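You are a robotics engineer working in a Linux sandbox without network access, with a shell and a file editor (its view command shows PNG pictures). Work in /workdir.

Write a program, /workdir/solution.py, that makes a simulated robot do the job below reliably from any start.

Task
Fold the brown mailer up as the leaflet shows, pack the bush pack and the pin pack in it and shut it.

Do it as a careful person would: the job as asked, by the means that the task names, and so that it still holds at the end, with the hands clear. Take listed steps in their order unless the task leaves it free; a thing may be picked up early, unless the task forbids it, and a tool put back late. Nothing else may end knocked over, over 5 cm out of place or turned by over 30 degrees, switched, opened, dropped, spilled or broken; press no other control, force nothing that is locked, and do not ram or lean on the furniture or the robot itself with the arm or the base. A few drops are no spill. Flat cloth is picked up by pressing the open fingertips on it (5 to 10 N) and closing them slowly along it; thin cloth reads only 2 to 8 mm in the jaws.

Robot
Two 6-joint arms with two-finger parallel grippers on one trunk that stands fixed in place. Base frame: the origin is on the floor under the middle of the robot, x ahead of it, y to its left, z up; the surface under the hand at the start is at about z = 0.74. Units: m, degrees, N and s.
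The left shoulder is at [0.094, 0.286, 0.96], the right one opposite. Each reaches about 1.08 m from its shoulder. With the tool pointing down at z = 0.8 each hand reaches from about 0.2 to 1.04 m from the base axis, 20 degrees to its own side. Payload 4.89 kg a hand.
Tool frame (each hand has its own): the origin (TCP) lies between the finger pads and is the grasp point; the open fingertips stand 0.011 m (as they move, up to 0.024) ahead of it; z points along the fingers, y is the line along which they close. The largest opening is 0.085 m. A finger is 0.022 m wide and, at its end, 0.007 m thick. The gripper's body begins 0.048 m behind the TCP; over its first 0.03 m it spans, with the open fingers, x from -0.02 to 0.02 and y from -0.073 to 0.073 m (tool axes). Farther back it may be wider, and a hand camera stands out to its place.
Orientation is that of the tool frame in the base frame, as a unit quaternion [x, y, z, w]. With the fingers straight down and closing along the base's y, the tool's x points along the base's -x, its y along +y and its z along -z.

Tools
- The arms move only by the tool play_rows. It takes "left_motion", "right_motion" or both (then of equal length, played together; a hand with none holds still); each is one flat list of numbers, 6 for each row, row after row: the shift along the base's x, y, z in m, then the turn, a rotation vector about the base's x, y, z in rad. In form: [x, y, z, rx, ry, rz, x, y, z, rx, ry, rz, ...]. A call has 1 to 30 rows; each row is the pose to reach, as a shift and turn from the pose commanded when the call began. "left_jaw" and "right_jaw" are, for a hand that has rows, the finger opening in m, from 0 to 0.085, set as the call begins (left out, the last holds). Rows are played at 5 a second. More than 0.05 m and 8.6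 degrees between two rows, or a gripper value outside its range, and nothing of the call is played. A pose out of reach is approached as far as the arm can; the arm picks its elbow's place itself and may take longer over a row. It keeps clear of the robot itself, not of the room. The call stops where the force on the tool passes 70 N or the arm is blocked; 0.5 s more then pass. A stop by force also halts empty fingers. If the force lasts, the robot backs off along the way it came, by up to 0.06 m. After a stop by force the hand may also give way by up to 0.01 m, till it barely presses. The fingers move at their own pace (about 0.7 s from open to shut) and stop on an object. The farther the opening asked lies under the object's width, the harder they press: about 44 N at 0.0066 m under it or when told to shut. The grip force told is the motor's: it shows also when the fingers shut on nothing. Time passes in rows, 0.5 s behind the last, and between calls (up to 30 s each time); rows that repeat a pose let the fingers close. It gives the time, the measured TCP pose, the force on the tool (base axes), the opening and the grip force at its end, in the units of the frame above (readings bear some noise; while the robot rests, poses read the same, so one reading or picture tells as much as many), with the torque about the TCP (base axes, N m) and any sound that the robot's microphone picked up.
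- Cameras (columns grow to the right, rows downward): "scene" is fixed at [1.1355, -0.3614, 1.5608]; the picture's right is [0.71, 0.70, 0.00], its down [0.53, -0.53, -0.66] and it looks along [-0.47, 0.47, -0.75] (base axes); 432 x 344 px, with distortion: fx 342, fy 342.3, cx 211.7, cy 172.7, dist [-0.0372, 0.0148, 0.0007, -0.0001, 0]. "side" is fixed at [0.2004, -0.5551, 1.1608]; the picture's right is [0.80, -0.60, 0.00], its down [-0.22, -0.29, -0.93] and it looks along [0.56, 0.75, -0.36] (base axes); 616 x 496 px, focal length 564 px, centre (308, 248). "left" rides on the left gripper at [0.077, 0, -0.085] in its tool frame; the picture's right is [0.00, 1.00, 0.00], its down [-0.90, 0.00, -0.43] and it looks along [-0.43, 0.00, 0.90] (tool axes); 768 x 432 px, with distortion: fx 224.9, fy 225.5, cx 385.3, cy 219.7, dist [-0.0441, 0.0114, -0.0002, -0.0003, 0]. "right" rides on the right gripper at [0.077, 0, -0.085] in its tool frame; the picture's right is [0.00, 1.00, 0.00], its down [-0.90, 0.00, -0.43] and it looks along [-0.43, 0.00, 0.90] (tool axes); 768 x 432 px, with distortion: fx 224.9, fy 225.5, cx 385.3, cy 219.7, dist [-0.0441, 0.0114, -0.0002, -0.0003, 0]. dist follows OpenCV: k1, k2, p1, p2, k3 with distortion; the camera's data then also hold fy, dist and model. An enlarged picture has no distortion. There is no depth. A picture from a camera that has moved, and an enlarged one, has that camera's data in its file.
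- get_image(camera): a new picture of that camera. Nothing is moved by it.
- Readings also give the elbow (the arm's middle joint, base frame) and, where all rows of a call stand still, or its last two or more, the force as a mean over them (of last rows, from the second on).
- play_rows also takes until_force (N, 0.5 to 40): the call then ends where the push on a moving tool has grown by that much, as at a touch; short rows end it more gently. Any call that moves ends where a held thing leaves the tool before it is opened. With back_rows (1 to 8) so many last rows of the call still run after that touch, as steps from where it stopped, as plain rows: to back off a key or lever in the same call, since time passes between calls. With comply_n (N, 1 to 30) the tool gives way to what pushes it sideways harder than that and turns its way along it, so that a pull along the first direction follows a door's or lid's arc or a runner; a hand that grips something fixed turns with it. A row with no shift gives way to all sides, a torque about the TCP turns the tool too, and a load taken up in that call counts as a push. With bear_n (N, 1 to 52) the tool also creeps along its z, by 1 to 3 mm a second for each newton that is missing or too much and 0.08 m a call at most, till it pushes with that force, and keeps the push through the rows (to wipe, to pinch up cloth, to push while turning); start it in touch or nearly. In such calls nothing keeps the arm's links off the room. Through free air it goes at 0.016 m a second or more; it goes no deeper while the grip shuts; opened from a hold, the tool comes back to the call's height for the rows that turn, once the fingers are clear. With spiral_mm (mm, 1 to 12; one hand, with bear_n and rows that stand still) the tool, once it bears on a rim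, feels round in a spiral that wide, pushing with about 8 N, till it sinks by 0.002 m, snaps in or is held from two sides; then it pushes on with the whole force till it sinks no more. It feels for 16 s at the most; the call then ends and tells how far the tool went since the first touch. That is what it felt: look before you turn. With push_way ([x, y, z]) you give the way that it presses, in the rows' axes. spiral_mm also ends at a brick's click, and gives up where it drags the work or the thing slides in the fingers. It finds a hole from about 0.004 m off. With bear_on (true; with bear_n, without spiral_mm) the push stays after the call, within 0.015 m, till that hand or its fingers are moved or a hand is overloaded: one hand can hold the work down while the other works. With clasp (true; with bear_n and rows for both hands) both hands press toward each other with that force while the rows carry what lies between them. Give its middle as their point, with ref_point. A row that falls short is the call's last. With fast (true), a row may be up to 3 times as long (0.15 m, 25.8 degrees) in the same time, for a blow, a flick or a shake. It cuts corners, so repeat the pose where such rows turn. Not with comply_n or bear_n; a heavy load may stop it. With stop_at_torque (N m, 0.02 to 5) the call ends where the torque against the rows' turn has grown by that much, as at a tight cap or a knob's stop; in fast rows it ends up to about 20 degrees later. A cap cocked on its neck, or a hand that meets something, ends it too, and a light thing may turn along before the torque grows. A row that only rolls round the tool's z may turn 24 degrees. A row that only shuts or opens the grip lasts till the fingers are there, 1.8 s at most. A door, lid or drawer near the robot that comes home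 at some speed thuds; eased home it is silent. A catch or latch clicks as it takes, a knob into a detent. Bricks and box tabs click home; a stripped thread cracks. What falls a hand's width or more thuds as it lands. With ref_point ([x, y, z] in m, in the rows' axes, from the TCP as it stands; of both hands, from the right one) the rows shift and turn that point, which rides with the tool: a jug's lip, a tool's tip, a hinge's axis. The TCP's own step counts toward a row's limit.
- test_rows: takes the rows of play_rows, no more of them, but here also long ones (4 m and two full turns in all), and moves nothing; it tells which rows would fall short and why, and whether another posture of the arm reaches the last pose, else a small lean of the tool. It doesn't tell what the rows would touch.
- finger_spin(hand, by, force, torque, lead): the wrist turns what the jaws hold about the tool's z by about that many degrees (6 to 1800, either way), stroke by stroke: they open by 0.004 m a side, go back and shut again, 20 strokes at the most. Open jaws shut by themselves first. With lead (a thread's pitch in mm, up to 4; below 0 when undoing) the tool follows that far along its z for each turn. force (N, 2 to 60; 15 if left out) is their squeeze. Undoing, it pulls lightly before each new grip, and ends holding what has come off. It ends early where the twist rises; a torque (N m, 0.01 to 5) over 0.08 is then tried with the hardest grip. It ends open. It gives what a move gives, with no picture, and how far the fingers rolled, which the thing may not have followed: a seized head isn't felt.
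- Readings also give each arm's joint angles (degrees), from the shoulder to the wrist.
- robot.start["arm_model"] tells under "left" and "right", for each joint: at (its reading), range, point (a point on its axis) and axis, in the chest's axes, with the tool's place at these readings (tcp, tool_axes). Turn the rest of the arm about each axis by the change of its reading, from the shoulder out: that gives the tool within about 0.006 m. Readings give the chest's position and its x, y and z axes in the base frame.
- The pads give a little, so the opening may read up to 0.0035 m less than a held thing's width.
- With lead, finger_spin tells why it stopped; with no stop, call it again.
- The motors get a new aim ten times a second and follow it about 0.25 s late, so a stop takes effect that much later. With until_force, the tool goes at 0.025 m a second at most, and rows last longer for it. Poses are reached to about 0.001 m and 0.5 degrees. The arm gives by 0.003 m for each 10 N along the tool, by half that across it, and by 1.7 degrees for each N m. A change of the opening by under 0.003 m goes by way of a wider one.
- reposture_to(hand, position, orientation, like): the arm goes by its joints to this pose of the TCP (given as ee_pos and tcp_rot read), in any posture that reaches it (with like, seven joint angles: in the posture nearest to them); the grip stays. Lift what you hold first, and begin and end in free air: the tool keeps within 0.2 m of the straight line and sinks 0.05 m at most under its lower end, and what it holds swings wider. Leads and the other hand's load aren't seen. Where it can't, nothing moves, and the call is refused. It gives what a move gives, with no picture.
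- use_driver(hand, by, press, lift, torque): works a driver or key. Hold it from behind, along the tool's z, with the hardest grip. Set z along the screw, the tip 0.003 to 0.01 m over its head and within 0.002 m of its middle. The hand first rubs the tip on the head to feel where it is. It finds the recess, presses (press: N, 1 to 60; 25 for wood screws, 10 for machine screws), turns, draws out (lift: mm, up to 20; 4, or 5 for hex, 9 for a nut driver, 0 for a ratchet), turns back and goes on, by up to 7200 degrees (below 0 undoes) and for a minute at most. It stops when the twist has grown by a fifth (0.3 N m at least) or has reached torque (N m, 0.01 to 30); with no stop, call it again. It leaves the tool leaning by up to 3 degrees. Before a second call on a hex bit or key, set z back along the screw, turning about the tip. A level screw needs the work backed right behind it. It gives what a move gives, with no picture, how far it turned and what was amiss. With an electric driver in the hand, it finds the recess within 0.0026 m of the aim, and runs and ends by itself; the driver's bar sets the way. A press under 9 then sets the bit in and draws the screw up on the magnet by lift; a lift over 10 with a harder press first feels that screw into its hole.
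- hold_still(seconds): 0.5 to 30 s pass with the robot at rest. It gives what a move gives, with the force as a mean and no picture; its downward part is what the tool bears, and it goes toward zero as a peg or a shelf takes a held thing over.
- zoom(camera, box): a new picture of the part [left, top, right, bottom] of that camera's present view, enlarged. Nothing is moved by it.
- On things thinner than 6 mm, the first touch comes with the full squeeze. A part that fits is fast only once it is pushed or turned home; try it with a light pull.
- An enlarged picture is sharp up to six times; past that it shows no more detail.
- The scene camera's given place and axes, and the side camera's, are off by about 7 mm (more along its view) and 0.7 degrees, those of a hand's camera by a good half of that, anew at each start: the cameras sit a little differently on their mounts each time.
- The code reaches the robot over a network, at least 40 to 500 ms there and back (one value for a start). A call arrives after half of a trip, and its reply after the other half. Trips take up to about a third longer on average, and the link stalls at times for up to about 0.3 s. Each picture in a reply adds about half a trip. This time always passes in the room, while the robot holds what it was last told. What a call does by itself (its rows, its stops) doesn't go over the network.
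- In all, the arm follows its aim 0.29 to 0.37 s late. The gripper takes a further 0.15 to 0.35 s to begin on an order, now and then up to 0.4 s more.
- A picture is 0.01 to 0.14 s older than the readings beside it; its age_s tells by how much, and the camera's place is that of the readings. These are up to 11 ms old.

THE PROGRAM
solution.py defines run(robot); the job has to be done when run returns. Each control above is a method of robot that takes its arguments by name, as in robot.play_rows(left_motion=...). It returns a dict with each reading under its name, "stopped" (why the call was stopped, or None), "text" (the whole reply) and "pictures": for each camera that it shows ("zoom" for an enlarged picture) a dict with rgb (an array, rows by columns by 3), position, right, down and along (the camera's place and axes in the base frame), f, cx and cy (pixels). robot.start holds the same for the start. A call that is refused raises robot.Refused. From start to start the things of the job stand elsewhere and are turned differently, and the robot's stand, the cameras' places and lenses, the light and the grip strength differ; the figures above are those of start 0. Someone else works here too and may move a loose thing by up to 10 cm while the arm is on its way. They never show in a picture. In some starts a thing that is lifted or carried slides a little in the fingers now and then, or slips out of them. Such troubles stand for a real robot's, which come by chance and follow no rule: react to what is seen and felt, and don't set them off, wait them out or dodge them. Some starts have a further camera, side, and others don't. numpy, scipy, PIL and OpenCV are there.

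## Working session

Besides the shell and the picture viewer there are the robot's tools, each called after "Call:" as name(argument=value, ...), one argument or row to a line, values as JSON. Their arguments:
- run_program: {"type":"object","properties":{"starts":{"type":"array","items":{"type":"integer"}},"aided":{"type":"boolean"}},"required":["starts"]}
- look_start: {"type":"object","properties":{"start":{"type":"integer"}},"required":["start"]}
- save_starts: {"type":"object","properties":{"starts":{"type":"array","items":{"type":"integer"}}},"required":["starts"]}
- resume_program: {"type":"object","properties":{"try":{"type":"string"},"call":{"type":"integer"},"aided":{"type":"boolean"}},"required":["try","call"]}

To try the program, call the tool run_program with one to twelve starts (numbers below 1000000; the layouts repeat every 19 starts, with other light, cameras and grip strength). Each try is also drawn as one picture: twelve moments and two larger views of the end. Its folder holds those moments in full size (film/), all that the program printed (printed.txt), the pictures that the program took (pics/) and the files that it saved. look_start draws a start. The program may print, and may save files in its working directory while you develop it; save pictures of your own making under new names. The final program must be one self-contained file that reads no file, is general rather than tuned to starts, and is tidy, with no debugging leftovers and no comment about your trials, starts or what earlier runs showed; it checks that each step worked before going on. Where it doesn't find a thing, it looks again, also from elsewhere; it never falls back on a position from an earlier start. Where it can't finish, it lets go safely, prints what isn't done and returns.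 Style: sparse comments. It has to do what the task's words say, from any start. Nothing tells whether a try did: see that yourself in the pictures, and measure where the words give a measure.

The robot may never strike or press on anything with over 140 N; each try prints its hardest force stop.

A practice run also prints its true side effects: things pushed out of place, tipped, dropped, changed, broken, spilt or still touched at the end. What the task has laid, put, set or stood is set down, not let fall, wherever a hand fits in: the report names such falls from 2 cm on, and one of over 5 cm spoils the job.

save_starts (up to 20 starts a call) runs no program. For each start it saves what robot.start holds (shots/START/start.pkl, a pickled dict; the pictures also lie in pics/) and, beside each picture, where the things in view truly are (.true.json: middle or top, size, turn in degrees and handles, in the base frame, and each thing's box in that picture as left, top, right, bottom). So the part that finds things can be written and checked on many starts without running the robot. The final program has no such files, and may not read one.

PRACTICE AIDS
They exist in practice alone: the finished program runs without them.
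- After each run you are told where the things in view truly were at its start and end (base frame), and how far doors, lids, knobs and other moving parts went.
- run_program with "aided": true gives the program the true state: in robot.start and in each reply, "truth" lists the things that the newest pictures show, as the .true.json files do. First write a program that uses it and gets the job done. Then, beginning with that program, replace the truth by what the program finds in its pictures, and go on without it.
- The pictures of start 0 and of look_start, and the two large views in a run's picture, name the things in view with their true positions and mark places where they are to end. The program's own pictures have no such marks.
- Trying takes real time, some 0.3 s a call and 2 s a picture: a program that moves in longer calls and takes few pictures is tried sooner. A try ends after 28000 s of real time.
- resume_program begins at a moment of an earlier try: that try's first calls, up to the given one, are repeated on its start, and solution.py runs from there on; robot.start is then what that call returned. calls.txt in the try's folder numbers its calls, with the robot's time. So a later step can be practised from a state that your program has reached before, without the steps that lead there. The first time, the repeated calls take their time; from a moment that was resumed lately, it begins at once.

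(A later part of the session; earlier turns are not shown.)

```bash
cd /workdir; cat src/d_job.py src/f_run.py; cat dev/mkf.sh dev/mkd.sh
```

```text
# ---------------------------------------------------------------- the job

MIDDLE = (0, 48)
PRESS_SPOTS = [(0, 235), (0, 165), (30, 235), (30, -80), (-30, -80)] + [
    (k * x, y) for k in (1, -1) for x, y in ((181, 0), (117, 0), (106, 76), (106, -76), (98, 163))]
FROM_ABOVE = [(-0.13, 0.16, 0.30), (-0.17, 0.12, 0.36), (-0.05, 0.22, 0.36)]
FROM_THE_SIDE = [(-0.08, 0.27, 0.17), (-0.14, 0.25, 0.22), (-0.13, 0.16, 0.30)]


class Job(Moves):
    def __init__(self, robot):
        super().__init__(robot)
        self.mounts = {h: np.zeros(6) for h in HANDS}
        self.angles = self.seen = dict.fromkeys(CREASES, 0)
        self.M = self.edge = self.holder = None
        self.views, self.packs = [], {}

    # looking

    def photograph(self, poses):
        self.go(poses, dict.fromkeys(poses, 85), hold=2)
        for h in poses:
            self.aim[h] = blend(self.aim[h], self.at(h), 0.25)
        return [View(self.robot.get_image(camera=h)['pictures'][h], h, self.mounts[h]) for h in poses]

    def survey(self):
        """Finds the flat blank, the table's edge and the packs, and calibrates the hand cameras on the blank."""
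        for x, height in ((0.75, 0.36), (0.68, 0.42), (0.82, 0.42)):
            for mount in self.mounts.values():
                mount[:] = 0
            views = self.photograph({h: viewpoint([x, 0.2 * k, TABLE], [-0.15, 0.1 * k, height]) for h, k in SIDE.items()})
            M = search(views, on_table(0.77, 0, 0), self.angles, 0.36, 180)
            middle = np.clip(point(M, MIDDLE), [0.6, -0.1, 0], [0.88, 0.1, 1])
            for h, k in SIDE.items():
                self.move(OTHER[h], HOME[OTHER[h]])
                for offset, roll in (([-0.05, 0.05 * k, 0.27], 70), ([-0.1, 0.16 * k, 0.3], 0), ([-0.16, -0.03 * k, 0.24], -70)):
                    views += self.photograph({h: viewpoint(middle, offset, roll * k)})
            self.move('right', HOME['right'])
            self.M, _, share = fit(views, search(views, M, self.angles, 0.04, 20), self.angles, calibrate=True)
            self.views, self.edge = views, table_edge(views)
            if share > 0.75 and self.edge:
                break
        else:
            raise Trouble('the flat mailer was not found')
        for name in PACKS:
            found = (find_pack(v, name, np.array([self.edge + 0.22, 0]), [0.2, 0.65]) for v in views)
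            P = next((P for score, P in found if score > 0.45), None)
            self.packs[name] = self.find(name) if P is None else P

    def look(self, expected=None, offsets=FROM_ABOVE):
        """Measures the mailer with the free hands. expected: the angles of the creases that were just worked."""
        expected = expected or {}
        flat = self.angles['back wall'] < 20 and not expected
        target = point(self.M, MIDDLE) if flat else self.M[:3, 3] + [0.02, 0, 0.03]
        for x, y, z in offsets:
            views = self.photograph({h: viewpoint(target, [x, y * SIDE[h], z]) for h in HANDS if h != self.holder})
            hoped = {**self.angles, **expected}
            for guess, distance in ((hoped, 0), (hoped, 0.16), (self.angles, 0.16)):
                M = fit(views, search(views, self.M, guess, distance, 70) if distance else self.M, guess)[0]
                angles = read_creases(views, M, self.angles, expected)
                M, seen, share = fit(views, M, angles)
                if share > 0.78:
                    self.M, self.seen, self.views = M, seen, views
                    self.angles = {**angles, **{k: seen[k] for k in expected}}
                    return angles
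        raise Trouble('the mailer could not be made out')

    def nearer_hand(self, p):
        return 'left' if p[1] > point(self.M, MIDDLE)[1] else 'right'

    def find(self, name):
        """Looks for a pack on the table: where it was last seen, then from higher up, then all over."""
        sweep = [np.array([self.edge + 0.18, y, TABLE]) for y in (-0.45, -0.2, 0.2, 0.45)]
        stands = [(p, 0.36) for p in (sweep if name == 'pin pack' else sweep[::-1])]
        if name in self.packs:
            stands = [(self.packs[name][:3, 3], height) for height in (0.22, 0.34)] + stands
        for p, height in stands:
            hand = self.nearer_hand(p)
            self.move(OTHER[hand], HOME[OTHER[hand]])
            view, = self.photograph({hand: viewpoint(p, [-0.3 * height, 0.1 * height * SIDE[hand], height])})
            score, P = find_pack(view, name, p, 0.3)
            if score > 0.4:
                self.packs[name] = P
                return P
        raise Trouble('the %s was not found' % name)

    def in_box(self, name, floor):
        """The pack's place along the box if the last pictures show it inside, else None."""
        score, P = max((find_pack(v, name, self.M[:3, 3], 0.07, floor) for v in self.views), key=lambda found: found[0])
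        x, y = 1000 * (np.linalg.inv(self.M) @ P)[:2, 3]
        return x if score > 0.3 and abs(x) < 55 and abs(y) < 35 else None

    # trying

    def back_off(self, hand):
        """Sets down what the hand carries, lets go and draws back."""
        self.aim[hand] = self.at(hand)
        if self.gap(hand) > 35 and self.last[hand + '_gripper_force'] > 15:
            self.move(hand, lift(self.aim[hand], 1000 * (TABLE + 0.028 - self.aim[hand][2, 3])), step=5, until_force=5)
        if self.gap(hand) > 1.5:
            self.jaw(hand, min(self.gap(hand) + 12, 85), 3)
        if self.aim[hand][2, 3] < TABLE + 0.23:
            with suppress(Stopped):
                self.move(hand, self.aim[hand] @ pose([0, 0, -0.07]), step=25)
            T = self.aim[hand]
            self.move(hand, pose([max(T[0, 3], 0.5), T[1, 3], TABLE + 0.3], T[:3, :3]), step=25)
        self.move(hand, HOME[hand])

    def attempt(self, what, action, check, tries=3):
        for _ in range(tries):
            try:
                action()
            except Stopped:
                for hand in HANDS:
                    if hand != self.holder:
                        self.back_off(hand)
            if check():
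                return
        raise Trouble('could not ' + what)

    def fold(self, action, expected, least, most=125):
        """Repeats the action till the first of the expected creases is seen between least and most."""
        crease = next(iter(expected))

        def stands():
            self.look(expected)
            return least < self.seen[crease] < most
        self.attempt('fold the ' + crease, action, stands)

    def lies_at(self, goal, distance, angle):
        off = apart(self.M, goal)
        return off[0] < distance and off[1] < angle

    # the packs

    def take(self, name):
        """Picks a pack up from the table; returns the hand that holds it."""
        width = PACKS[name][1]
        for _ in range(5):
            P = self.find(name)
            hand = self.nearer_hand(P[:3, 3])

            def grip():
                camera = X * np.sign(P[:3, 0] @ self.aim[hand][:3, 0] or 1)
                return tool(P, [0, 0, 7], Z, camera, width)
            view, = self.photograph({hand: lift(grip(), 45)})
            before, (score, P) = P, find_pack(view, name, P[:3, 3], 0.14)
            if score > 0.35:
                self.packs[name] = P
            if score > 0.35 and apart(before, P)[0] < 0.015:
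                self.move(hand, lift(grip(), 25), width + 26)
                self.move(hand, grip(), step=10, until_force=12)
                if apart(self.at(hand), grip())[0] < 0.006:
                    self.jaw(hand, 0)
                    if abs(self.gap(hand) - width) < 5:
                        self.move(hand, lift(self.aim[hand], 12), step=10, hold=1)
                        if self.gap(hand) > width - 8:
                            return hand
                self.jaw(hand, 85)
            self.move(hand, lift(self.aim[hand], 60))
        raise Trouble('could not pick up the ' + name)

    def set_aside(self, name, zones, views):
        """Moves a pack that lies in the zones (middle, radius) to bare table outside them."""
        here = self.packs[name][:3, 3]
        hand = self.nearer_hand(here)

        def room(p):
            return min(np.hypot(*(p - middle)[:2]) - radius for middle, radius in zones)

        def bare(p):
            ring = p + [[0.06 * cs(a)[0], 0.06 * cs(a)[1], 0] for a in range(0, 360, 30)]
            seen = sum(sample(v.table, v.pixels(ring)) for v in views) > 0.5
            return np.all(seen | (np.linalg.norm(ring - here, axis=1) < 0.08))
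        spots = [np.array([self.edge + x, SIDE[hand] * y, TABLE]) for x in span(0.1, 0.3, 0.02) for y in span(0.3, 0.56, 0.02)]
        spots = [p for p in spots if reach(hand, p) < 0.86 and bare(p)] or [here]
        enough = min(0, max(map(room, spots)))
        spot = min((p for p in spots if room(p) >= enough), key=lambda p: np.linalg.norm(p - here))

        def shift_pack():
            h = self.take(name)
            T = lift(self.aim[h], -12)
            goal = pose([*spot[:2], T[2, 3]], T[:3, :3])
            self.move(h, [lift(goal, 12), lift(goal, 0.5)], step=25, hold=1)
            self.packs[name] = on_table(*spot[:2], 0)
            self.jaw(h, PACKS[name][1] + 26, 3)
            self.move(h, lift(goal, 60))
        if room(here) < enough - 0.005:
            self.attempt('set the %s aside' % name, shift_pack, lambda: room(self.find(name)[:3, 3]) > enough - 0.015)

    def pack(self, name, floor, middle):
        def put():
            hand = self.take(name)
            self.put_in(hand, PACKS[name][1], floor, middle)

        def inside():
            for offsets in (FROM_ABOVE, [(-0.06, 0.13, 0.34)]):
                self.look(offsets=offsets)
                if self.in_box(name, floor) is not None:
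                    return True
        self.attempt('pack the ' + name, put, inside, 4)
        return np.clip(self.in_box(name, floor), -25, 25)

    # placing and holding the mailer

    def can_slide(self, goal, spots):
        for t in np.linspace(0, 1, 5):
            at = {h: point(blend(self.M, goal, t), p) for h, p in spots.items()}
            if any(p[0] < self.edge + 0.025 or reach(h, p) > 0.9 for h, p in at.items()):
                return False
            if len(at) == 2 and at['left'][1] - at['right'][1] < 0.18:
                return False
        return point(goal, MIDDLE)[0] > self.edge + 0.03

    def steer(self, goal, hub):
        """Slides the flat blank under the fingertips to the goal, turning it about the hub on the way."""
        def about_hub(R):
            return pose(hub - point(pose([0, 0, 0], R), MIDDLE), R)
        pairs = [{'left': p, 'right': q} for p in PRESS_SPOTS for q in PRESS_SPOTS if np.hypot(*np.subtract(p, q)) > 230]
        pairs.sort(key=lambda spots: -np.hypot(*np.subtract(*spots.values())))
        singles = [{h: p} for p in [(0, 0), (0, 80), (0, -80), (117, 0), (-117, 0), (0, 160)] for h in HANDS]

        def one_slide():
            R, angle = self.M[:3, :3], apart(self.M, goal)[1]
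            way = np.sign(turn(self.M, goal)[2])
            moves = [(goal, pairs)] + [(about_hub(rot(Z, way * a) @ R), pairs) for a in np.arange(min(angle, 70), 10, -5)]
            if np.linalg.norm(point(self.M, MIDDLE) - hub) > 0.06 and angle > 15:
                moves = []
            moves.append((about_hub(R), singles))
            move = next(((T, spots) for T, choices in moves for spots in choices if self.can_slide(T, spots)), None)
            if move is None:
                raise Trouble('the flat mailer is out of reach')
            self.slide(*move)

        def there():
            self.look()
            return self.lies_at(goal, 0.006, 3)
        if not there():
            self.attempt('slide the flat mailer into place', one_slide, there, 14)

    def hold(self, hand, pinch, leave, thickness):
        """Pinches a wall with the hand; then the other hand, if it held the box, lets go."""
        def holds():
            if abs(self.gap(hand) - thickness) < 0.6 * thickness:
                return True
            leave(hand)
            self.look()
        self.move(OTHER[hand], self.aim[OTHER[hand]] if self.holder else HOME[OTHER[hand]])
        self.attempt('take hold of the mailer', lambda: pinch(hand), holds)
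        if self.holder:
            self.leave_front(self.holder)
        self.holder = hand

    def hold_at(self, hand, goal):
        """Holds the box by its front wall and drags it to the goal."""
        def bring():
            if self.holder == hand and self.gap(hand) < 1.2:
                self.holder = None
                self.leave_front(hand)
                self.look()
            if self.holder != hand:
                self.hold(hand, self.pinch_front, self.leave_front, 3)
            self.drag(hand, goal)

        def there():
            self.look()
            return self.lies_at(goal, 0.005, 3) and self.gap(hand) > 1.2
        self.attempt('drag the mailer into place', bring, there, 4)

    # folding

    def fold_ears(self, hand):
        ears = {hand + ' back ear': 1, hand + ' front ear': -1}

        def fold_them():
            for name, sy in ears.items():
                if self.seen[name] < 45:
                    self.ear(hand, sy)

        def folded():
            self.look(dict.fromkeys(ears, 90))
            return min(self.seen[name] for name in ears) > 45
        self.attempt('fold the %s ears' % hand, fold_them, folded)

    def fold_side(self, hand):
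        creases = [hand + part for part in (' outer wall', ' ridge', ' inner wall')]
        self.heard = ''

        def fold_it():
            if self.seen[creases[0]] < 25:
                self.raise_side(hand)
            if self.seen[creases[0]] < 80:
                self.roll_side(hand)
            else:
                self.move(hand, [self.over_side(hand, 71, z, 38) for z in (150, 70)], 38)
            self.latch_side(hand)

        def latched():
            self.look(dict.fromkeys(creases, 90))
            if self.seen[creases[0]] < 80:
                self.heard = ''
            return 'click' in self.heard
        self.attempt('latch the %s side wall' % hand, fold_it, latched, 4)

    def fold_up(self):
        edge = self.edge
        flat = on_table(edge + 0.048, np.interp(edge, [0.55, 0.6, 0.65, 0.7], [-0.24, -0.18, -0.1, -0.06]), 0)
        hub, aside = np.array([edge + 0.105, -0.03, TABLE]), np.interp(edge, [0.55, 0.6], [0.08, 0])
        facing = on_table(min(edge + 0.075, 0.745), 0, -90)
        overhung = {h: on_table(edge + 0.019, -SIDE[h] * aside, -90) for h in HANDS}
        packing = on_table(min(edge + 0.11, 0.775), 0.08, -90)
        start, views = point(self.M, MIDDLE), self.views
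        zones = [(hub + t * (start - hub), 0.29) for t in span(0, 1, 0.25)] + [(T[:3, 3], 0.33) for T in overhung.values()]
        zones += [(flat[:3, 3], 0.24), (point(flat, (190, 0)), 0.14), (packing[:3, 3], 0.25)]
        for name in PACKS:
            self.set_aside(name, zones, views)
        self.steer(flat, hub)
        self.fold(self.back_wall, {'back wall': 91, 'left back ear': -25, 'right back ear': -25}, 79)

        def turn_round():
            if self.lies_at(facing, 0.04, 12):
                self.slide(facing, {'left': (-181, 0), 'right': (181, 0)})
            else:
                self.move('left', HOME['left'])
                self.carry('right', facing)

        def turned():
            self.look()
            return self.lies_at(facing, 0.006, 3)
        self.attempt('turn the mailer round', turn_round, turned, 6)
        self.fold(self.front_wall, {'front wall': 91, 'left front ear': -25, 'right front ear': -25}, 79)
        self.hold_at('left', on_table(edge + 0.019, 0, -90))
        self.fold_ears('right')
        self.hold_at('right', overhung['left'])
        self.fold_ears('left')
        self.fold(lambda: self.nudge_back_wall('left'), {'back wall': 91}, 84)
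        self.fold_side('left')
        self.hold_at('left', overhung['right'])
        self.fold_side('right')
        self.hold_at('left', packing)
        self.fold(lambda: self.wing('right'), {'right wing': 93}, 75)
        self.hold('right', self.pinch_side, self.leave_side, 9)
        self.look()
        self.fold(lambda: self.wing('left'), {'left wing': 93}, 75)
        self.fold(lambda: self.tuck_flap('left'), {'flap': 48, 'lid': -18}, 30)
        self.move('left', HOME['left'])
        self.leave_side('right')
        self.holder = None
        self.look()

    def fill(self):
        middle = self.pack('pin pack', 3, 0)
        self.pack('bush pack', 19, middle)

    def close(self):
        def shut_it():
            self.hold('right', self.pinch_side, self.leave_side, 9)
            self.fold(lambda: self.lid_forward('left'), {'lid': 3, 'flap': 42}, -7, 15)
            self.holder = None
            self.shut('left', self.seen['lid'] + self.seen['back wall'] - 90)

        def is_shut():
            angles = self.look({'lid': 90, 'flap': 89}, FROM_THE_SIDE)
            return angles['lid'] > 85 and angles['flap'] > 75
        self.attempt('shut the lid', shut_it, is_shut, 1)


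def run(robot):
    job = Job(robot)
    steps = [('finding the things', job.survey), ('folding the mailer', job.fold_up),
             ('packing it', job.fill), ('shutting it', job.close)]
    try:
        while steps:
            steps[0][1]()
            steps.pop(0)
    except (Trouble, robot.Refused) as trouble:
        print('Not done: %s (%s).' % (', '.join(name for name, _ in steps), trouble))
    for hand in sorted(HANDS, key=lambda h: h == job.holder):
        try:
            job.back_off(hand)
        except (Trouble, robot.Refused) as trouble:
            print('The %s hand could not draw back (%s).' % (hand, trouble))
cd /workdir; dev/mk.sh src/a_arms.py src/b_see.py src/c_job.py src/d_job.py src/f_run.py
cd /workdir; dev/mk.sh src/a_arms.py src/b_see.py src/c_job.py src/d_job.py src/f_run.py src/log.py src/g_dev.py
```

```bash
cd /workdir; cat src/b_see.py; cat src/log.py src/g_dev.py dev/lg.py dev/dbg.py dev/vis.py dev/ed.py
```

```text
# ---------------------------------------------------------------- the mailer

def both_halves(half):
    return half + [(-x, y) for x, y in half[::-1]]


def cut_panels():
    """For each panel: its parent, a point on its crease, the way it leaves the crease, and its outline."""
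    notch = [(10.5 * cs(a)[0], -109.4 + 10.5 * cs(a)[1]) for a in (80, 55, 25, 0)]
    corner = [(52.5 + 20 * cs(a)[0], 240.5 + 20 * cs(a)[1]) for a in (0, 30, 60, 90)]
    panels = {
        'floor': (None, (0, 0), Y, both_halves([(88.3, -51.5), (88.3, 51.5)])),
        'front wall': ('floor', (0, -51.5), -Y, both_halves(notch + [(85, -109.4), (85, -51.5)])),
        'back wall': ('floor', (0, 51.5), Y, both_halves([(85, 51.5), (85, 109.6)])),
        'lid': ('back wall', (0, 109.6), Y, both_halves([(77, 109.6), (77, 209)])),
        'flap': ('lid', (0, 209), Y, both_halves([(72.5, 209)] + corner))}
    ear = [(85, 55), (128, 55), (132, 59), (132, 92), (108, 106), (85, 107)]
    wing = [(77, 111), (87, 113), (100, 122), (112, 135), (125.5, 153), (125.5, 184), (77, 200)]
    inner = [(153.2, 48.3), (209.2, 45.5), (209.2, 9), (212.3, 9)]
    for h in HANDS:
        for name, parent, outline in (
                ('front ear', 'front wall', [(x, -y) for x, y in ear]),
                ('back ear', 'back wall', ear),
                ('wing', 'lid', wing),
                ('outer wall', 'floor', [(88.3, 52.7), (146.4, 52.7), (146.4, -52.7), (88.3, -52.7)]),
                ('ridge', h + ' outer wall', [(146.4, 48.5), (153.2, 48.5), (153.2, -48.5), (146.4, -48.5)]),
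                ('inner wall', h + ' ridge', inner + [(x, -y) for x, y in inner[::-1]])):
            outline = [(-SIDE[h] * x, y) for x, y in outline]
            panels[h + ' ' + name] = (parent, outline[0], -SIDE[h] * X, outline)
    return panels


PANELS = cut_panels()
CREASES = list(PANELS)[1:]


def unfold(M, angles):
    """The pose of each panel, and for each the creases (name, point, axis) that move it."""
    poses, chains = {'floor': lift(M, 1.5)}, {'floor': []}
    for name in CREASES:
        parent, at, way, _ = PANELS[name]
        T, p, axis = poses[parent], np.r_[at, 0] / 1000, np.cross(way, Z)
        R = rot(axis, angles[name])
        poses[name] = T @ pose(p - R @ p, R)
        chains[name] = chains[parent] + [(name, point(T, at), T[:3, :3] @ axis)]
    return poses, chains


def place(T, mm):
    return np.asarray(mm, float) @ T[:3, :np.shape(mm)[-1]].T / 1000 + T[:3, 3]


def rim_of(outline):
    """Points along an outline, each with the outline's direction and outward normal there."""
    corners, rows = np.array(outline, float), []
    sense = np.sign(cv2.contourArea(corners.astype(np.float32), True))
    for a, b in zip(corners, np.roll(corners, -1, 0)):
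        count, way = int(np.linalg.norm(b - a) / 5), unit(b - a)
        rows += [[a + (b - a) * (i + 0.5) / count, way, sense * way[::-1] * [1, -1]] for i in range(count)]
    return np.array(rows).transpose(1, 0, 2)


def filling_of(outline, step=22):
    corners = np.array(outline, np.float32)
    xs, ys = [span(a + 3, b - 3, step) for a, b in zip(corners.min(0), corners.max(0))]
    return np.array([(x, y) for x in xs for y in ys if cv2.pointPolygonTest(corners, (x, y), True) > 2])


RIMS = {name: rim_of(panel[3]) for name, panel in PANELS.items()}
FILLINGS = {name: filling_of(panel[3]) for name, panel in PANELS.items()}


# ---------------------------------------------------------------- seeing

class View:
    """A hand camera's picture. mount is that camera's shift (m) and turn (rad) from its given place."""

    def __init__(self, picture, hand, mount):
        self.picture, self.hand, self.mount = picture, hand, mount
        self.rgb = picture['rgb'].astype(np.float32) + 2
        smooth = cv2.GaussianBlur(self.rgb, (0, 0), 0.7)
        warmth, lit = np.log(smooth[..., 0] / smooth[..., 2]), smooth.mean(2) > 60
        bluest = lit & (warmth < np.percentile(warmth[lit], 4) + 0.15)
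        tint = smooth / np.median(smooth[bluest], 0)
        warmth, bright = np.log(tint[..., 0] / tint[..., 2]), tint.mean(2)
        rows, columns = np.indices(bright.shape)
        x, y = abs(columns - picture['cx']) / picture['f'], (rows - picture['cy']) / picture['f']
        past_fingers = (y < 0.12) | (y < 0.64) & (x < 0.3)

        def mask(pixels, darkest):
            return (pixels & (bright > darkest) & past_fingers).astype(np.float32)
        self.yellow = mask(tint[..., 1] > 1.9 * tint[..., 2], 0.3)
        self.blue = mask(warmth < -0.16, 0.1)
        self.white = mask((warmth > 0.15) & (warmth < 0.62), 0.55)
        self.card = mask(warmth > 0.64, 0.2) * (1 - self.yellow)
        self.table = mask(abs(warmth) < 0.16, 0.2)
        self.top = mask(abs(warmth) < 0.16, 0.65)
        self.ground = np.maximum(self.table, mask(warmth < 0.6, 0.42))
        self.evidence = self.card - cv2.erode(self.ground, np.ones((5, 5)))

    def camera(self):
        axes = np.column_stack([self.picture[k] for k in ('right', 'down', 'along')])
        return self.picture['position'] + axes @ self.mount[:3], axes @ Rotation.from_rotvec(self.mount[3:]).as_matrix()

    def pixels(self, P):
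        position, axes = self.camera()
        c, d = self.picture, (P - position) @ axes
        x, y = [np.clip(d[..., i] / np.maximum(d[..., 2], 1e-3), -3, 3) for i in (0, 1)]
        k1, k2, p1, p2, k3 = c.get('dist', np.zeros(5))
        r = x * x + y * y
        g = 1 + r * (k1 + r * (k2 + r * k3))
        x, y = x * g + 2 * p1 * x * y + p2 * (r + 2 * x * x), y * g + 2 * p2 * x * y + p1 * (r + 2 * y * y)
        return np.stack([c['cx'] + c['f'] * x, c['cy'] + c.get('fy', c['f']) * y], -1) - 0.5

    def silhouette(self, poses):
        mask = np.zeros(self.card.shape, np.uint8)
        for name, T in poses.items():
            for z in (-1.5, 1.5):
                corners = self.pixels(place(T, [(x, y, z) for x, y in PANELS[name][3]]))
                cv2.fillPoly(mask, [np.round(corners * 8).astype(np.int32)], 1, shift=3)
        return mask.astype(np.float32)

    def overlap(self, poses):
        return float(np.sum(self.silhouette(poses) * self.evidence))

    def outline(self, poses):
        """Points of the panels' rims that stand against the background, with the outward normal in the picture."""
        mask, found = self.silhouette(poses), []
        for name, T in poses.items():
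            spots, ways, outward = RIMS[name]
            P = place(T, spots)
            uv = self.pixels(P)
            tangent, out = [self.pixels(place(T, spots + d)) - uv for d in (ways, outward)]
            n = tangent[:, ::-1] * [1, -1] / np.maximum(np.linalg.norm(tangent, axis=1, keepdims=True), 1e-9)
            n *= np.where(np.sum(n * out, 1, keepdims=True) < 0, -1, 1)
            face = np.sign(np.sum(n * (self.pixels(P + T[:3, 2] / 1000) - uv), 1, keepdims=True))
            found.append((np.full(len(P), name), P + face * T[:3, 2] * 0.0015, n))
        names, P, n = map(np.concatenate, zip(*found))
        uv = self.pixels(P)
        clear = (sample(mask, uv + 2.5 * n) + sample(mask, uv + 5 * n) < 0.2) & (sample(mask, uv - 3 * n) > 0.5)
        return names[clear], P[clear], n[clear]

    def edges(self, uv, n, within):
        """How many pixels along n the nearest step from card to background lies; NaN where there is none."""
        def across(image, offsets):
            return sample(image, uv[:, None] + n[:, None] * offsets[..., None])
        t = np.arange(-within, within + 0.1, 0.5)
        step = np.minimum.reduce([across(self.card, t - 2), across(self.card, t - 3),
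                                  across(self.ground, t + 2), across(self.ground, t + 3)]) > 0.6
        offset = t[np.argmax(step * (2 * within - abs(t)), 1)]
        for _ in range(3):
            colours = across(self.rgb, offset[:, None] + np.linspace(-2.5, 2.5, 11))
            ends = colours[:, [0, -1]]
            blends = np.linalg.solve(ends @ ends.transpose(0, 2, 1) + 5 * np.eye(2), ends @ colours.transpose(0, 2, 1))
            offset = offset + 2.75 - 0.5 * np.clip(blends[:, 1], 0, 1).sum(1)
        return np.where(step.any(1), offset, np.nan)


def sample(image, uv):
    rows = np.asarray(uv, np.float32).reshape(len(uv), -1, 2)
    return cv2.remap(image, rows, None, cv2.INTER_LINEAR).reshape(uv.shape[:-1] + image.shape[2:])


def fit(views, M, expected, calibrate=False):
    """Moves the model till its outline lies on the pictured one; with calibrate, the cameras' mounts too.

    Returns the pose, the angles, and the share of the outline that agrees in the worst view.
    """
    angles, poses = dict(expected), unfold(M, expected)[0]
    slack = [0.1 if calibrate else 1 if poses[k][2, 2] > 0.99 else 5 for k in CREASES]
    mounts, first = {v.hand: v.mount for v in views}, 3 + len(CREASES)
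    doubt = np.r_[0.02, 0.02, 0.1, np.radians(slack), np.tile([0.005] * 3 + [0.007] * 3, 2) * (calibrate or 1e-6)]
    for within in (14, 14, 10, 7, 5, 3, 3, 3):
        poses, chains = unfold(M, angles)
        off = np.r_[0, 0, 0, np.radians([angles[k] - expected[k] for k in CREASES]),
                    calibrate * np.ravel([mounts.get(h, np.zeros(6)) for h in HANDS])]
        A, b, shares = np.diag(doubt ** -2), -off / doubt ** 2, []
        for v in views:
            names, P, n = v.outline(poses)
            if len(P) == 0:
                continue
            uv, (position, axes) = v.pixels(P), v.camera()
            slope = np.column_stack([np.sum(n * (v.pixels(P + 1e-4 * e) - uv), 1) * 1e4 for e in np.eye(3)])
            J, column = np.zeros((len(P), len(doubt))), first + 6 * HANDS.index(v.hand)
            J[:, :3] = np.c_[slope[:, :2], np.cross(P - M[:3, 3], slope)[:, 2]]
            J[:, column:column + 6] = -np.c_[slope @ axes, np.cross(P - position, slope) @ axes]
            for name in set(names):
                on = names == name
                for crease, at, axis in chains[name]:
                    J[on, 3 + CREASES.index(crease)] = np.cross(P[on] - at, slope[on]) @ axis
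            miss = v.edges(uv, n, within)
            weight = np.nan_to_num(1 / (1 + (4 * miss / within) ** 2)) / (0.3 * within) ** 2
            A, b = A + J.T @ (J * weight[:, None]), b + J.T @ (weight * np.nan_to_num(miss))
            inner, outer = [sample(v.card + v.ground, uv + k * n) > 0.6 for k in (-3, 3)]
            judged = inner & outer | (abs(miss) < 1.5)
            if judged.sum() > 50:
                shares.append(np.mean(abs(miss[judged]) < 1.5))
        step = np.linalg.solve(A, b)
        M = on_table(*(M[:2, 3] + step[:2]), yaw_of(M) + np.degrees(step[2]))
        angles = {k: angles[k] + a for k, a in zip(CREASES, np.degrees(step[3:first]))}
        for h, mount in mounts.items():
            mount += calibrate * step[first:].reshape(2, 6)[HANDS.index(h)]
    return M, angles, min(shares, default=0)


def search(views, M, angles, distance, angle):
    """The pose within distance (m) and angle of M at which the model covers most card and least background."""
    poses = unfold(np.eye(4), angles)[0]
    P = 1000 * np.vstack([place(poses[name], spots) for name, spots in FILLINGS.items() if len(spots)])
    for far, step, wide, turn_step in ((distance, 0.02, angle, 10), (0.02, 0.004, 10, 2.5)):
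        steps = span(-far, far, step)
        shifts, best = np.array([(x, y, 0) for x in steps for y in steps]), []
        for yaw in yaw_of(M) + span(-wide, wide, turn_step):
            points = place(on_table(*M[:2, 3], yaw), P) + shifts[:, None]
            scores = sum(sample(v.card - v.ground, v.pixels(points)).sum(1) for v in views)
            best.append((scores.max(), *(M[:2, 3] + shifts[scores.argmax(), :2]), yaw))
        M = on_table(*max(best)[1:])
    return M


def read_creases(views, M, before, expected):
    """All angles after a fold. Those of the worked creases are the expected ones unless the pictures say otherwise."""
    def score(angles):
        poses = unfold(M, angles)[0]
        surprise = sum(min(60, 20 * abs(angles[k] - a)) + 0.3 * abs(angles[k] - a) for k, a in expected.items())
        return sum(v.overlap(poses) for v in views) - surprise
    readings = []
    for angles in ({**before, **expected}, before):
        for crease, a in expected.items():
            angles = max(({**angles, crease: b} for b in [a, *range(-32, max(a, 50), 8)]), key=score)
        readings.append(angles)
    return max(readings, key=score)


def ground_plan(corner, size, z, cell):
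    """A grid of points at height z, with rows along the base's y and columns along its x."""
    xs, ys = [a + np.arange(0, length, cell) for a, length in zip(corner, size)]
    return np.stack(np.broadcast_arrays(xs[None], ys[:, None], z), -1)


def table_edge(views):
    """The x that best parts the floor, seen before it, from the table top behind it."""
    grid = ground_plan((0.35, -0.4), (0.55, 0.8), TABLE, 0.002)
    balance = np.cumsum(sum(sample(v.top + v.table - v.ground, v.pixels(grid)).sum(0) for v in views))
    return grid[0, balance.argmin(), 0] if balance.min() < -2000 else None


PACKS = {'pin pack': (92, 44), 'bush pack': (82, 54)}


def find_pack(view, name, around, radius, floor=0):
    """Matches a white label in a coloured rim on the plane of the pack's top. Returns the score and the pose."""
    cell, half = 0.002, 34
    margin = np.full(2, half * cell) + radius
    grid = ground_plan(around[:2] - margin, 2 * margin, TABLE + (floor + 16) / 1000, cell)
    uv = view.pixels(grid)
    colour, white = sample(view.yellow if name == 'pin pack' else view.blue, uv), sample(view.white, uv)
    beside = sample(np.maximum.reduce([view.table, view.card, view.yellow, view.blue]), uv)
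    layers = np.maximum(white, 0.7 * colour), np.maximum(colour, 0.4 * white), beside
    y, x = 1000 * cell * (np.indices((2 * half + 1,) * 2) - half)
    best = []
    for yaw in range(-90, 90, 4):
        c, s = cs(yaw)
        out = np.maximum(abs(c * x + s * y) - PACKS[name][0] / 2, abs(c * y - s * x) - PACKS[name][1] / 2)
        score = 1
        for layer, zone in zip(layers, (out < -8, (out > -6) & (out < 0), (out > 1) & (out < 9))):
            score = score * cv2.matchTemplate(layer, (zone / zone.sum()).astype(np.float32), cv2.TM_CCORR)
        row, column = np.unravel_index(score.argmax(), score.shape)
        best.append((score.max(), *grid[row + half, column + half, :2], yaw))
    return max(best)[0], on_table(*max(best)[1:])


import sys, json
EDGES = {0:.55,1:.55,2:.6,3:.6,4:.65,5:.55,6:.55,7:.65,8:.65,9:.55,10:.55,11:.6,12:.6,13:.6,14:.65,15:.6,16:.55,17:.6,18:.7}
STARTS = {0:(0.783,0.286),1:(0.737,0.139),2:(0.786,0.031),3:(0.713,0.04),4:(0.786,-0.015),5:(0.735,0.006),6:(0.71,0.037),7:(0.767,0.016),8:(0.758,0.027),9:(0.802,0.097),10:(0.757,-0.049),11:(0.783,-0.166),12:(0.788,-0.073),13:(0.788,0.138),14:(0.777,-0.059),15:(0.757,0.074),16:(0.804,0.004),17:(0.775,-0.006),18:(0.848,0.08)}
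class Tap:
    def __init__(s, robot):
        s.r = robot; s.start = robot.start; s.Refused = robot.Refused; s.n = 0; s.known = {}; s.job = None; s.st = None
        s.f = open('log.txt', 'w'); s.g = open('looks.jsonl', 'w'); s.note(robot.start)
    def note(s, r):
        s.now = {t['name'].replace('brown mailer ', ''): t for t in r.get('truth', [])}; s.known.update(s.now)
    def where(s):
        f = sys._getframe(2); names = []
        while f:
            if f.f_code.co_name not in ('play', 'go', 'move', 'jaw', 'wait', 'call', 'run', 'work', 'where', 'attempt', 'act', 'fold', '<genexpr>', '<lambda>', '<dictcomp>', '<listcomp>') and f.f_code.co_filename == sys._getframe().f_code.co_filename: names.append(f.f_code.co_name)
            f = f.f_back
        return '/'.join(names[::-1][-2:])
    def __getattr__(s, name):
        def call(**kw):
            r = getattr(s.r, name)(**kw); s.n += 1; s.note(r); j = s.job; w = s.where()
            M = getattr(j, 'M', None); M = np.eye(4) if M is None else M
            if name in ('get_image', 'zoom'):
                s.g.write(json.dumps(dict(call=s.n, camera=kw['camera'], M=M.tolist(), known={k: {q: v[q] for q in ('centre', 'yaw', 'tilt', 'now') if q in v} for k, v in s.known.items()}, fresh=list(s.now), tool=j.at(kw['camera']).tolist(), angles=getattr(j, 'angles', None), where=w)) + '\n'); s.g.flush()
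            f = lambda v, d=0: ','.join('%.*f' % (d, x) for x in v)
            ang = ' '.join('%s=%.0f' % (''.join(x[0] for x in k.split()), v['now']) for k, v in sorted(s.now.items()) if 'now' in v and abs(v['now']) > 0.5)
            out = '%d %.0fs %s: %s' % (s.n, r.get('time_s', -1), w if name == 'play_rows' else w + '*' + name[:4], ang)
            for k in ('brown mailer', 'pin pack', 'bush pack'):
                m = s.now.get(k); st = m and (m['centre'], m['yaw'], m.get('tilt'))
                if m and st != s.__dict__.get(k): out += ' %s%s %s t%s' % (k[:3], *st); s.__dict__[k] = st
            Mi = np.linalg.inv(M)
            for h in HANDS:
                if h + '_motion' in kw or name == 'hold_still':
                    out += ' |%s p%s F%s g%.1f' % (h[0], f(1000 * (Mi @ np.r_[r[h + '_ee_pos'], 1])[:3], 1), f(Mi[:3, :3] @ r[h + '_wrist_force'], 1), 1000 * r[h + '_finger_gap'])
                    if h + '_motion' in kw: out += ' e' + f(1000 * Mi[:3, :3] @ (r[h + '_ee_pos'] - j.aim[h][:3, 3] - kw[h + '_motion'][-6:-3]), 1)
            extra = [l for l in r['text'].split('\n') if not l.startswith(('left_', 'right_', 'chest', 'time_s', 'left joints', 'right joints'))] if name in ('play_rows', 'hold_still') else []
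            s.f.write(out + ' ' + ' '.join('!! ' + x for x in extra if x) + '\n'); s.f.flush()
            return r
        return call
_run, _Job = run, Job
class Job(_Job):
    def __init__(s, robot): robot.job = s; super().__init__(robot)
    def say(s, t): s.robot.f.write('%d # %s\n' % (s.robot.n, t)); s.robot.f.flush()
    def look(s, expected=None, offsets=FROM_ABOVE):
        n = s.robot.n; del SHARES[:]
        try: return super().look(expected, offsets)
        finally:
            t = s.robot.known.get('brown mailer'); e = ''
            if t: e = 'err %.1f,%.1f,%.1f' % (*(1000 * s.M[:2, :2].T @ (s.M[:2, 3] - t['centre'][:2])), (yaw_of(s.M) - t['yaw'] + 180) % 360 - 180)
            s.say('look %.3f,%.3f,%.1f %s q %s %s' % (*s.M[:2, 3], yaw_of(s.M), e, ','.join('%.2f' % q for q in SHARES[1::2]), ' '.join('%s=%.0f/%.0f' % (''.join(w[0] for w in k.split()), s.angles[k], s.seen[k]) for k in dict.fromkeys(['back wall', 'front wall', *(expected or {})]) if k in (expected or {}) or s.angles[k])))
    def attempt(s, what, action, check, tries=3):
        count = [0]
        def act():
            count[0] += 1
            if count[0] > 1 and 'slide' not in what: print('retry', s.robot.n, what); s.say('RETRY ' + what)
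            try: action()
            except Stopped as e: print('stopped', s.robot.n, what, str(e)[:80]); raise
        return super().attempt(what, act, check, tries)
    def survey(s):
        super().survey(); s.say('survey edge %.3f q %s %s' % (s.edge, SHARES, [np.round(1000 * m, 1).tolist() for m in s.mounts.values()]))
SHARES = []; _fit, _find_pack = fit, find_pack
def fit(*a, **k):
    r = _fit(*a, **k); SHARES.append(round(float(r[2]), 2)); return r
def find_pack(view, name, around, radius, floor=0):
    score, P = _find_pack(view, name, around, radius, floor); t = TAP.known.get(name)
    TAP.job.say('%s %.2f %.3f,%.3f,%.0f%s' % (name, score, *P[:2, 3], yaw_of(P), ' err %.0f' % (1000 * np.hypot(*(P[:2, 3] - t['centre'][:2]))) if t else '')); return score, P
def run(robot):
    global TAP
    TAP = Tap(robot); _run(TAP)
import sys,re
f=sys.argv[1]; a=int(sys.argv[2]) if len(sys.argv)>2 else 0; b=int(sys.argv[3]) if len(sys.argv)>3 else 9999; mode=sys.argv[4] if len(sys.argv)>4 else ''
last={}
for l in open('/workdir/runs/%s/log.txt'%f):
    n=int(l.split()[0])
    if not a<=n<=b: continue
    if l.split()[1]=='#':
        if 'n' not in mode: print(l.rstrip())
        continue
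    if mode=='#': continue
    head,_,rest=l.rstrip().partition(': ')
    rest,_,notes=rest.partition(' !! ')
    notes=notes.replace('the commanded pose is now the measured one','').replace('out of reach, approached as far as the arm can','OOR')
    notes=re.sub(r'stopped in row \d+ \(\w+ hand\): the held thing left the tool;','LEFT',notes); notes=re.sub(r'.*changed by as much.*','touch',notes)
    parts=rest.split(' |'); st=parts[0]; ang=dict(re.findall(r'(\w+)=(-?\d+)',st)); box=re.sub(r'\w+=-?\d+ ?','',st).strip()
    ch=' '.join('%s=%s'%(k,v) for k,v in ang.items() if abs(int(v)-last.get(k,0))>=2)
    last.update({k:int(v) for k,v in ang.items() if abs(int(v)-last.get(k,0))>=2})
    hands=[]
    for p in parts[1:]:
        m=re.match(r'(\w) p(\S+) F(\S+) g(\S+)(?: e(\S+))?',p); F=[float(x) for x in m.group(3).split(',')]; e=[float(x) for x in (m.group(5) or '0').split(',')]
        big=max(map(abs,F))>2.2 or max(map(abs,e))>3
        if big or mode=='v' or (0.5<float(m.group(4))<20): hands.append('%s p%s F%s g%s'%(m.group(1),','.join('%.0f'%float(x) for x in m.group(2).split(',')),','.join('%.0f'%x for x in F),m.group(4))+(' e'+','.join('%.0f'%x for x in e) if max(map(abs,e))>3 else ''))
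    box=box.replace(', ',',').replace('.0 t',' t').replace(' t0','').replace('0.','.')
    if mode=='b': hands=[]; 
    if ch or box or hands or notes or mode=='v': print(n,head.split(' ',2)[2].split('/')[-1],ch,box,*hands,notes[:150])
from ds import *
import pickle,os
globals().update(code('a_arms.py','b_see.py'))
flat=dict.fromkeys(CREASES,0)
def mounts(run):
    f='/workdir/runs/%s/mo.pkl'%run
    if not os.path.exists(f):
        L=looks(run); mo={h:np.zeros(6) for h in HANDS}; vs=[View(load(l['file']),l['camera'],mo[l['camera']]) for l in L[:8]]
        fit(vs,search(vs,search(vs[:2],on_table(.77,0,0),flat,.36,180),flat,.04,20),flat,True); pickle.dump(mo,open(f,'wb'))
    return pickle.load(open(f,'rb'))
def at(run,call):
    mo=mounts(run); g=[l for l in looks(run) if call-1<=l['call']<=call]
    vs=[View(load(l['file']),l['camera'],mo[l['camera']]) for l in g]; l=g[-1]; t=l['known'].get('brown mailer')
    if t: return vs,on_table(*t['centre'][:2],t['yaw']),{k:l['angles'].get(k,0) for k in CREASES}
    return vs,np.array(l['M']),l['angles']
def show(v,M,a,box=(220,0,550,280)):
    im=v.picture['rgb'].copy(); ev=np.dstack([255*(v.evidence>0),255*(v.evidence==0)*.3,255*(v.evidence<0)]).astype(np.uint8)
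    S=cv2.resize(v.silhouette(unfold(M,a)[0]),None,fx=2,fy=2,interpolation=0).astype(np.uint8); out=[]
    for x in (im,ev):
        x=cv2.resize(x,None,fx=2,fy=2); x[(S-cv2.erode(S,np.ones((3,3))))>0]=(0,255,0); out.append(x[2*box[1]:2*box[3],2*box[0]:2*box[2]])
    return np.hstack(out)
import numpy as np, json, cv2, glob, sys
from PIL import Image
def load(f):
    c = json.load(open(f[:-4] + '.json')); c = {k: (np.array(v) if isinstance(v, list) else v) for k, v in c.items()}
    c['rgb'] = np.array(Image.open(f).convert('RGB')); return c
def project(c, P):
    d = P - c['position']; z = d @ c['along']; x = d @ c['right'] / z; y = d @ c['down'] / z
    if 'dist' in c:
        k1, k2, p1, p2, k3 = c['dist']; r = x * x + y * y; g = 1 + k1 * r + k2 * r * r + k3 * r ** 3
        x, y = x * g + 2 * p1 * x * y + p2 * (r + 2 * x * x), y * g + p1 * (r + 2 * y * y) + 2 * p2 * x * y
    return np.stack([c['cx'] + c['f'] * x, c['cy'] + c.get('fy', c['f']) * y], -1), z
def ortho(c, M, xr, yr, res, z=0.003):
    X, Y = np.meshgrid(np.arange(xr[0], xr[1], res), np.arange(yr[1], yr[0], -res))
    P = np.stack([X, Y, np.full_like(X, z)], -1) @ M[:3, :3].T + M[:3, 3]
    uv, d = project(c, P); uv = uv.astype(np.float32) - 0.5
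    H, W = c['rgb'].shape[:2]
    ok = (d > 0) & (uv[..., 0] > 0) & (uv[..., 0] < W - 1) & (uv[..., 1] > 0) & (uv[..., 1] < H - 1)
    return cv2.remap(c['rgb'], uv[..., 0], uv[..., 1], cv2.INTER_LINEAR), ok
def sheet(fs, out, cols=3, size=None, label=True):
    ims = [Image.open(f).convert('RGB') for f in fs]
    w, h = size or (max(i.width for i in ims), max(i.height for i in ims))
    W = Image.new('RGB', (w * cols, h * ((len(ims) + cols - 1) // cols)))
    for i, (im, f) in enumerate(zip(ims, fs)):
        im.thumbnail((w, h)); a = np.array(im)
        if label: cv2.putText(a, f.split('/')[-1][:-4], (4, 14), cv2.FONT_HERSHEY_SIMPLEX, 0.5, (255, 255, 0), 1)
        W.paste(Image.fromarray(a), (w * (i % cols), h * (i // cols)))
    W.save(out)
if __name__ == '__main__':
    cols = int(sys.argv[1]); w = int(sys.argv[2]); fs = sys.argv[3:]
    im = Image.open(fs[0]); sheet(fs, '/workdir/pics/s.png', cols, (w, int(w * im.height / im.width)))
def sub(f,*pairs):
    s=open('/workdir/src/'+f).read()
    for a,b in pairs:
        assert s.count(a)==1,(f,a,s.count(a)); s=s.replace(a,b)
    open('/workdir/src/'+f,'w').write(s)
```

```bash
cd /workdir; ls runs | tail -20; ls runs/033_start234; ls runs/033_start234/film; nproc
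```

```text
028_start5
029_start5
030_start5
031_start0
031_start11
031_start14
031_start2
031_start5
031_start9
032_start210
032_start213
032_start216
033_start229
033_start231
033_start234
033_start238
033_start240
033_start241
033_start243
033_start244
calls.txt
film
film.png
log.txt
looks.jsonl
pics
printed.txt
solution.py
00_0s.png
01_28s.png
02_53s.png
03_69s.png
04_91s.png
05_121s.png
06_150s.png
07_195s.png
08_249s.png
09_301s.png
10_373s.png
11_447s.png
2
```

```bash
cd /workdir; python3 dev/lg.py 033_start234 160 190 v; echo; python3 dev/lg.py 033_start238 150 200 v | grep -n -E "raise_side|roll_side|latch_side" | head -24
```

```text
160 nudge_back_wall bw=93 fw=93 lbe=88 lfe=90 llw=6 l=3 rbe=88 rfe=92 bro[.569,-.082,.743] -90 t3 l p-130,46,132 F-1,0,0 g0.0 
161 nudge_back_wall fw=91 llw=2 bro[.569,-.082,.742] -90 t1 l p-130,72,133 F-0,0,0 g0.0 
162 nudge_back_wall bw=91 l=1  l p-189,85,133 F0,1,-0 g0.0 
163 photograph   l p-129,-16,272 F-0,0,0 g85.2 
164 photograph*get_   
164 # look 0.569,-0.083,-89.9 err 0.5,0.2,0.1 q 0.96 bw=91/91 fw=89/89
165 raise_side   l p-214,-52,-24 F0,-0,0 g0.0 
166 raise_side bw=89 liw=4 low=84 lwt=5 bro[.57,-.082,.742] -90 t1 l p-118,-24,116 F-0,1,-1 g0.0 
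167 raise_side lbe=90 liw=30 low=90 lwt=66 bro[.569,-.082,.742] -90 t2 l p-52,-8,83 F1,1,2 g0.0 
168 raise_side liw=12 low=49 lwt=32  l p-184,-47,75 F-0,-1,-0 g0.0 
169 roll_side lbe=88 low=69 lwt=35  l p-140,-10,56 F-1,1,1 g38.1 
170 roll_side lbe=90 liw=15 low=90 lwt=46  l p-92,-10,80 F-2,0,0 g38.1 
171 roll_side liw=44 lwt=66  l p-71,-11,74 F-3,-0,2 g38.5 
172 latch_side liw=74 lwt=76 bro[.569,-.082,.742] -90 t1 l p-72,-11,34 F0,-1,1 g38.5 
173 latch_side liw=101 lwt=63 bro[.57,-.081,.744] -90 t2 l p-79,-10,35 F-0,-0,0 g25.1 
174 latch_side liw=119 lwt=61 row=2 bro[.571,-.08,.748] -90 t4 l p-86,-10,38 F-2,1,-6 g10.0 
175 latch_side  bro[.57,-.082,.743] -90 t2 l p-86,-11,30 F-2,1,0 g9.1 
176 latch_side liw=110 lwt=59 bro[.57,-.08,.744] -90 t3 l p-85,-11,34 F2,-0,-1 g24.0 
177 latch_side lwt=50 row=25 bro[.572,-.064,.781] -88 t26 l p-84,-12,100 F12,0,-14 g30.4 e1,-1,-4 
178 latch_side liw=122 row=22 bro[.572,-.067,.776] -88 t22 l p-85,-11,91 F3,-2,-4 g28.8 
179 latch_side liw=116 lwt=63 row=17 bro[.572,-.071,.769] -89 t18 l p-86,-10,78 F-3,1,-3 g24.8 
180 latch_side liw=98 low=88 lwt=55 row=20 rwt=5 bro[.571,-.058,.811] -88 t34 l p-78,-12,148 F16,-3,-20 g32.8 e6,-1,-5 
181 photograph fw=89 liw=70 lwt=35 rfe=90 riw=4 row=18 bro[.569,-.056,.795] -90 t28 l p-127,-16,273 F0,0,0 g85.2 
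182 photograph*get_   
183 photograph lbe=88  l p-99,-53,333 F0,0,0 g85.2 
184 photograph*get_   
185 photograph  bro[.57,-.056,.795] -90 t28 l p-175,47,316 F-0,0,-0 g85.2 
186 photograph*get_   
186 # look 0.569,-0.083,-89.9 err 26.5,-0.8,0.1 q 0.37,0.25,0.20,0.46,0.11,0.15,0.53,0.50,0.18 bw=91/91 fw=89/89 low=0/2 lr=0/0 liw=0/0
187 back_off  bro[.569,-.056,.795] -90 t28 l p-175,46,316 F0,-0,-0 g85.2 
188 back_off   l p-484,-22,291 F0,0,-0 g85.2 e-2,-4,1 
189 back_off bw=87 riw=1 row=8 rwt=1 bro[.573,-.069,.741] -94 r p54,-52,60 F-1,-0,-0 g14.8 
190 back_off   r p77,-52,127 F0,-0,0 g14.8 

42:186 raise_side   l p-214,-51,-23 F-0,-0,-1 g0.0 
43:187 raise_side bw=88 liw=5 low=83 lwt=6  l p-118,-24,116 F-2,-0,0 g0.0 
44:188 raise_side liw=12 low=90 lwt=81 bro[.568,-.081,.742] -90 l p-52,-8,83 F0,0,2 g0.0 
45:189 raise_side liw=2 low=49 lwt=40 bro[.569,-.081,.742] -90 l p-185,-47,75 F-0,0,-0 g0.0 
46:190 roll_side low=69 lwt=42  l p-139,-10,56 F-0,-0,1 g38.1 
47:191 roll_side liw=4 low=90 lwt=57  l p-93,-10,79 F-0,-0,1 g38.1 
48:192 roll_side liw=8 lwt=98 bro[.569,-.081,.741] -90 l p-72,-10,74 F0,0,2 g38.1 
49:193 latch_side liw=49 bro[.569,-.081,.742] -90 l p-71,-10,34 F1,-0,1 g38.3 
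50:194 latch_side lfe=89 liw=63 bro[.569,-.08,.742] -90 l p-78,-11,35 F3,1,1 g26.6 
51:195 latch_side liw=109 lwt=71 bro[.569,-.081,.743] -90 t1 l p-86,-11,39 F-2,1,-3 g9.2 
52:196 latch_side liw=100 lwt=80 bro[.569,-.081,.742] -90 l p-86,-10,35 F-2,-3,11 g9.5 e-1,0,6 heard: click
53:197 latch_side   l p-85,-10,33 F-0,-1,0 g23.8 
54:198 latch_side   l p-85,-10,105 F0,-0,0 g23.8 
55:199 latch_side   l p-84,-11,90 F1,-0,0 g0.0 
56:200 latch_side liw=85 lwt=94  l p-84,-10,85 F-0,-4,17 g0.0 e0,0,8 
```

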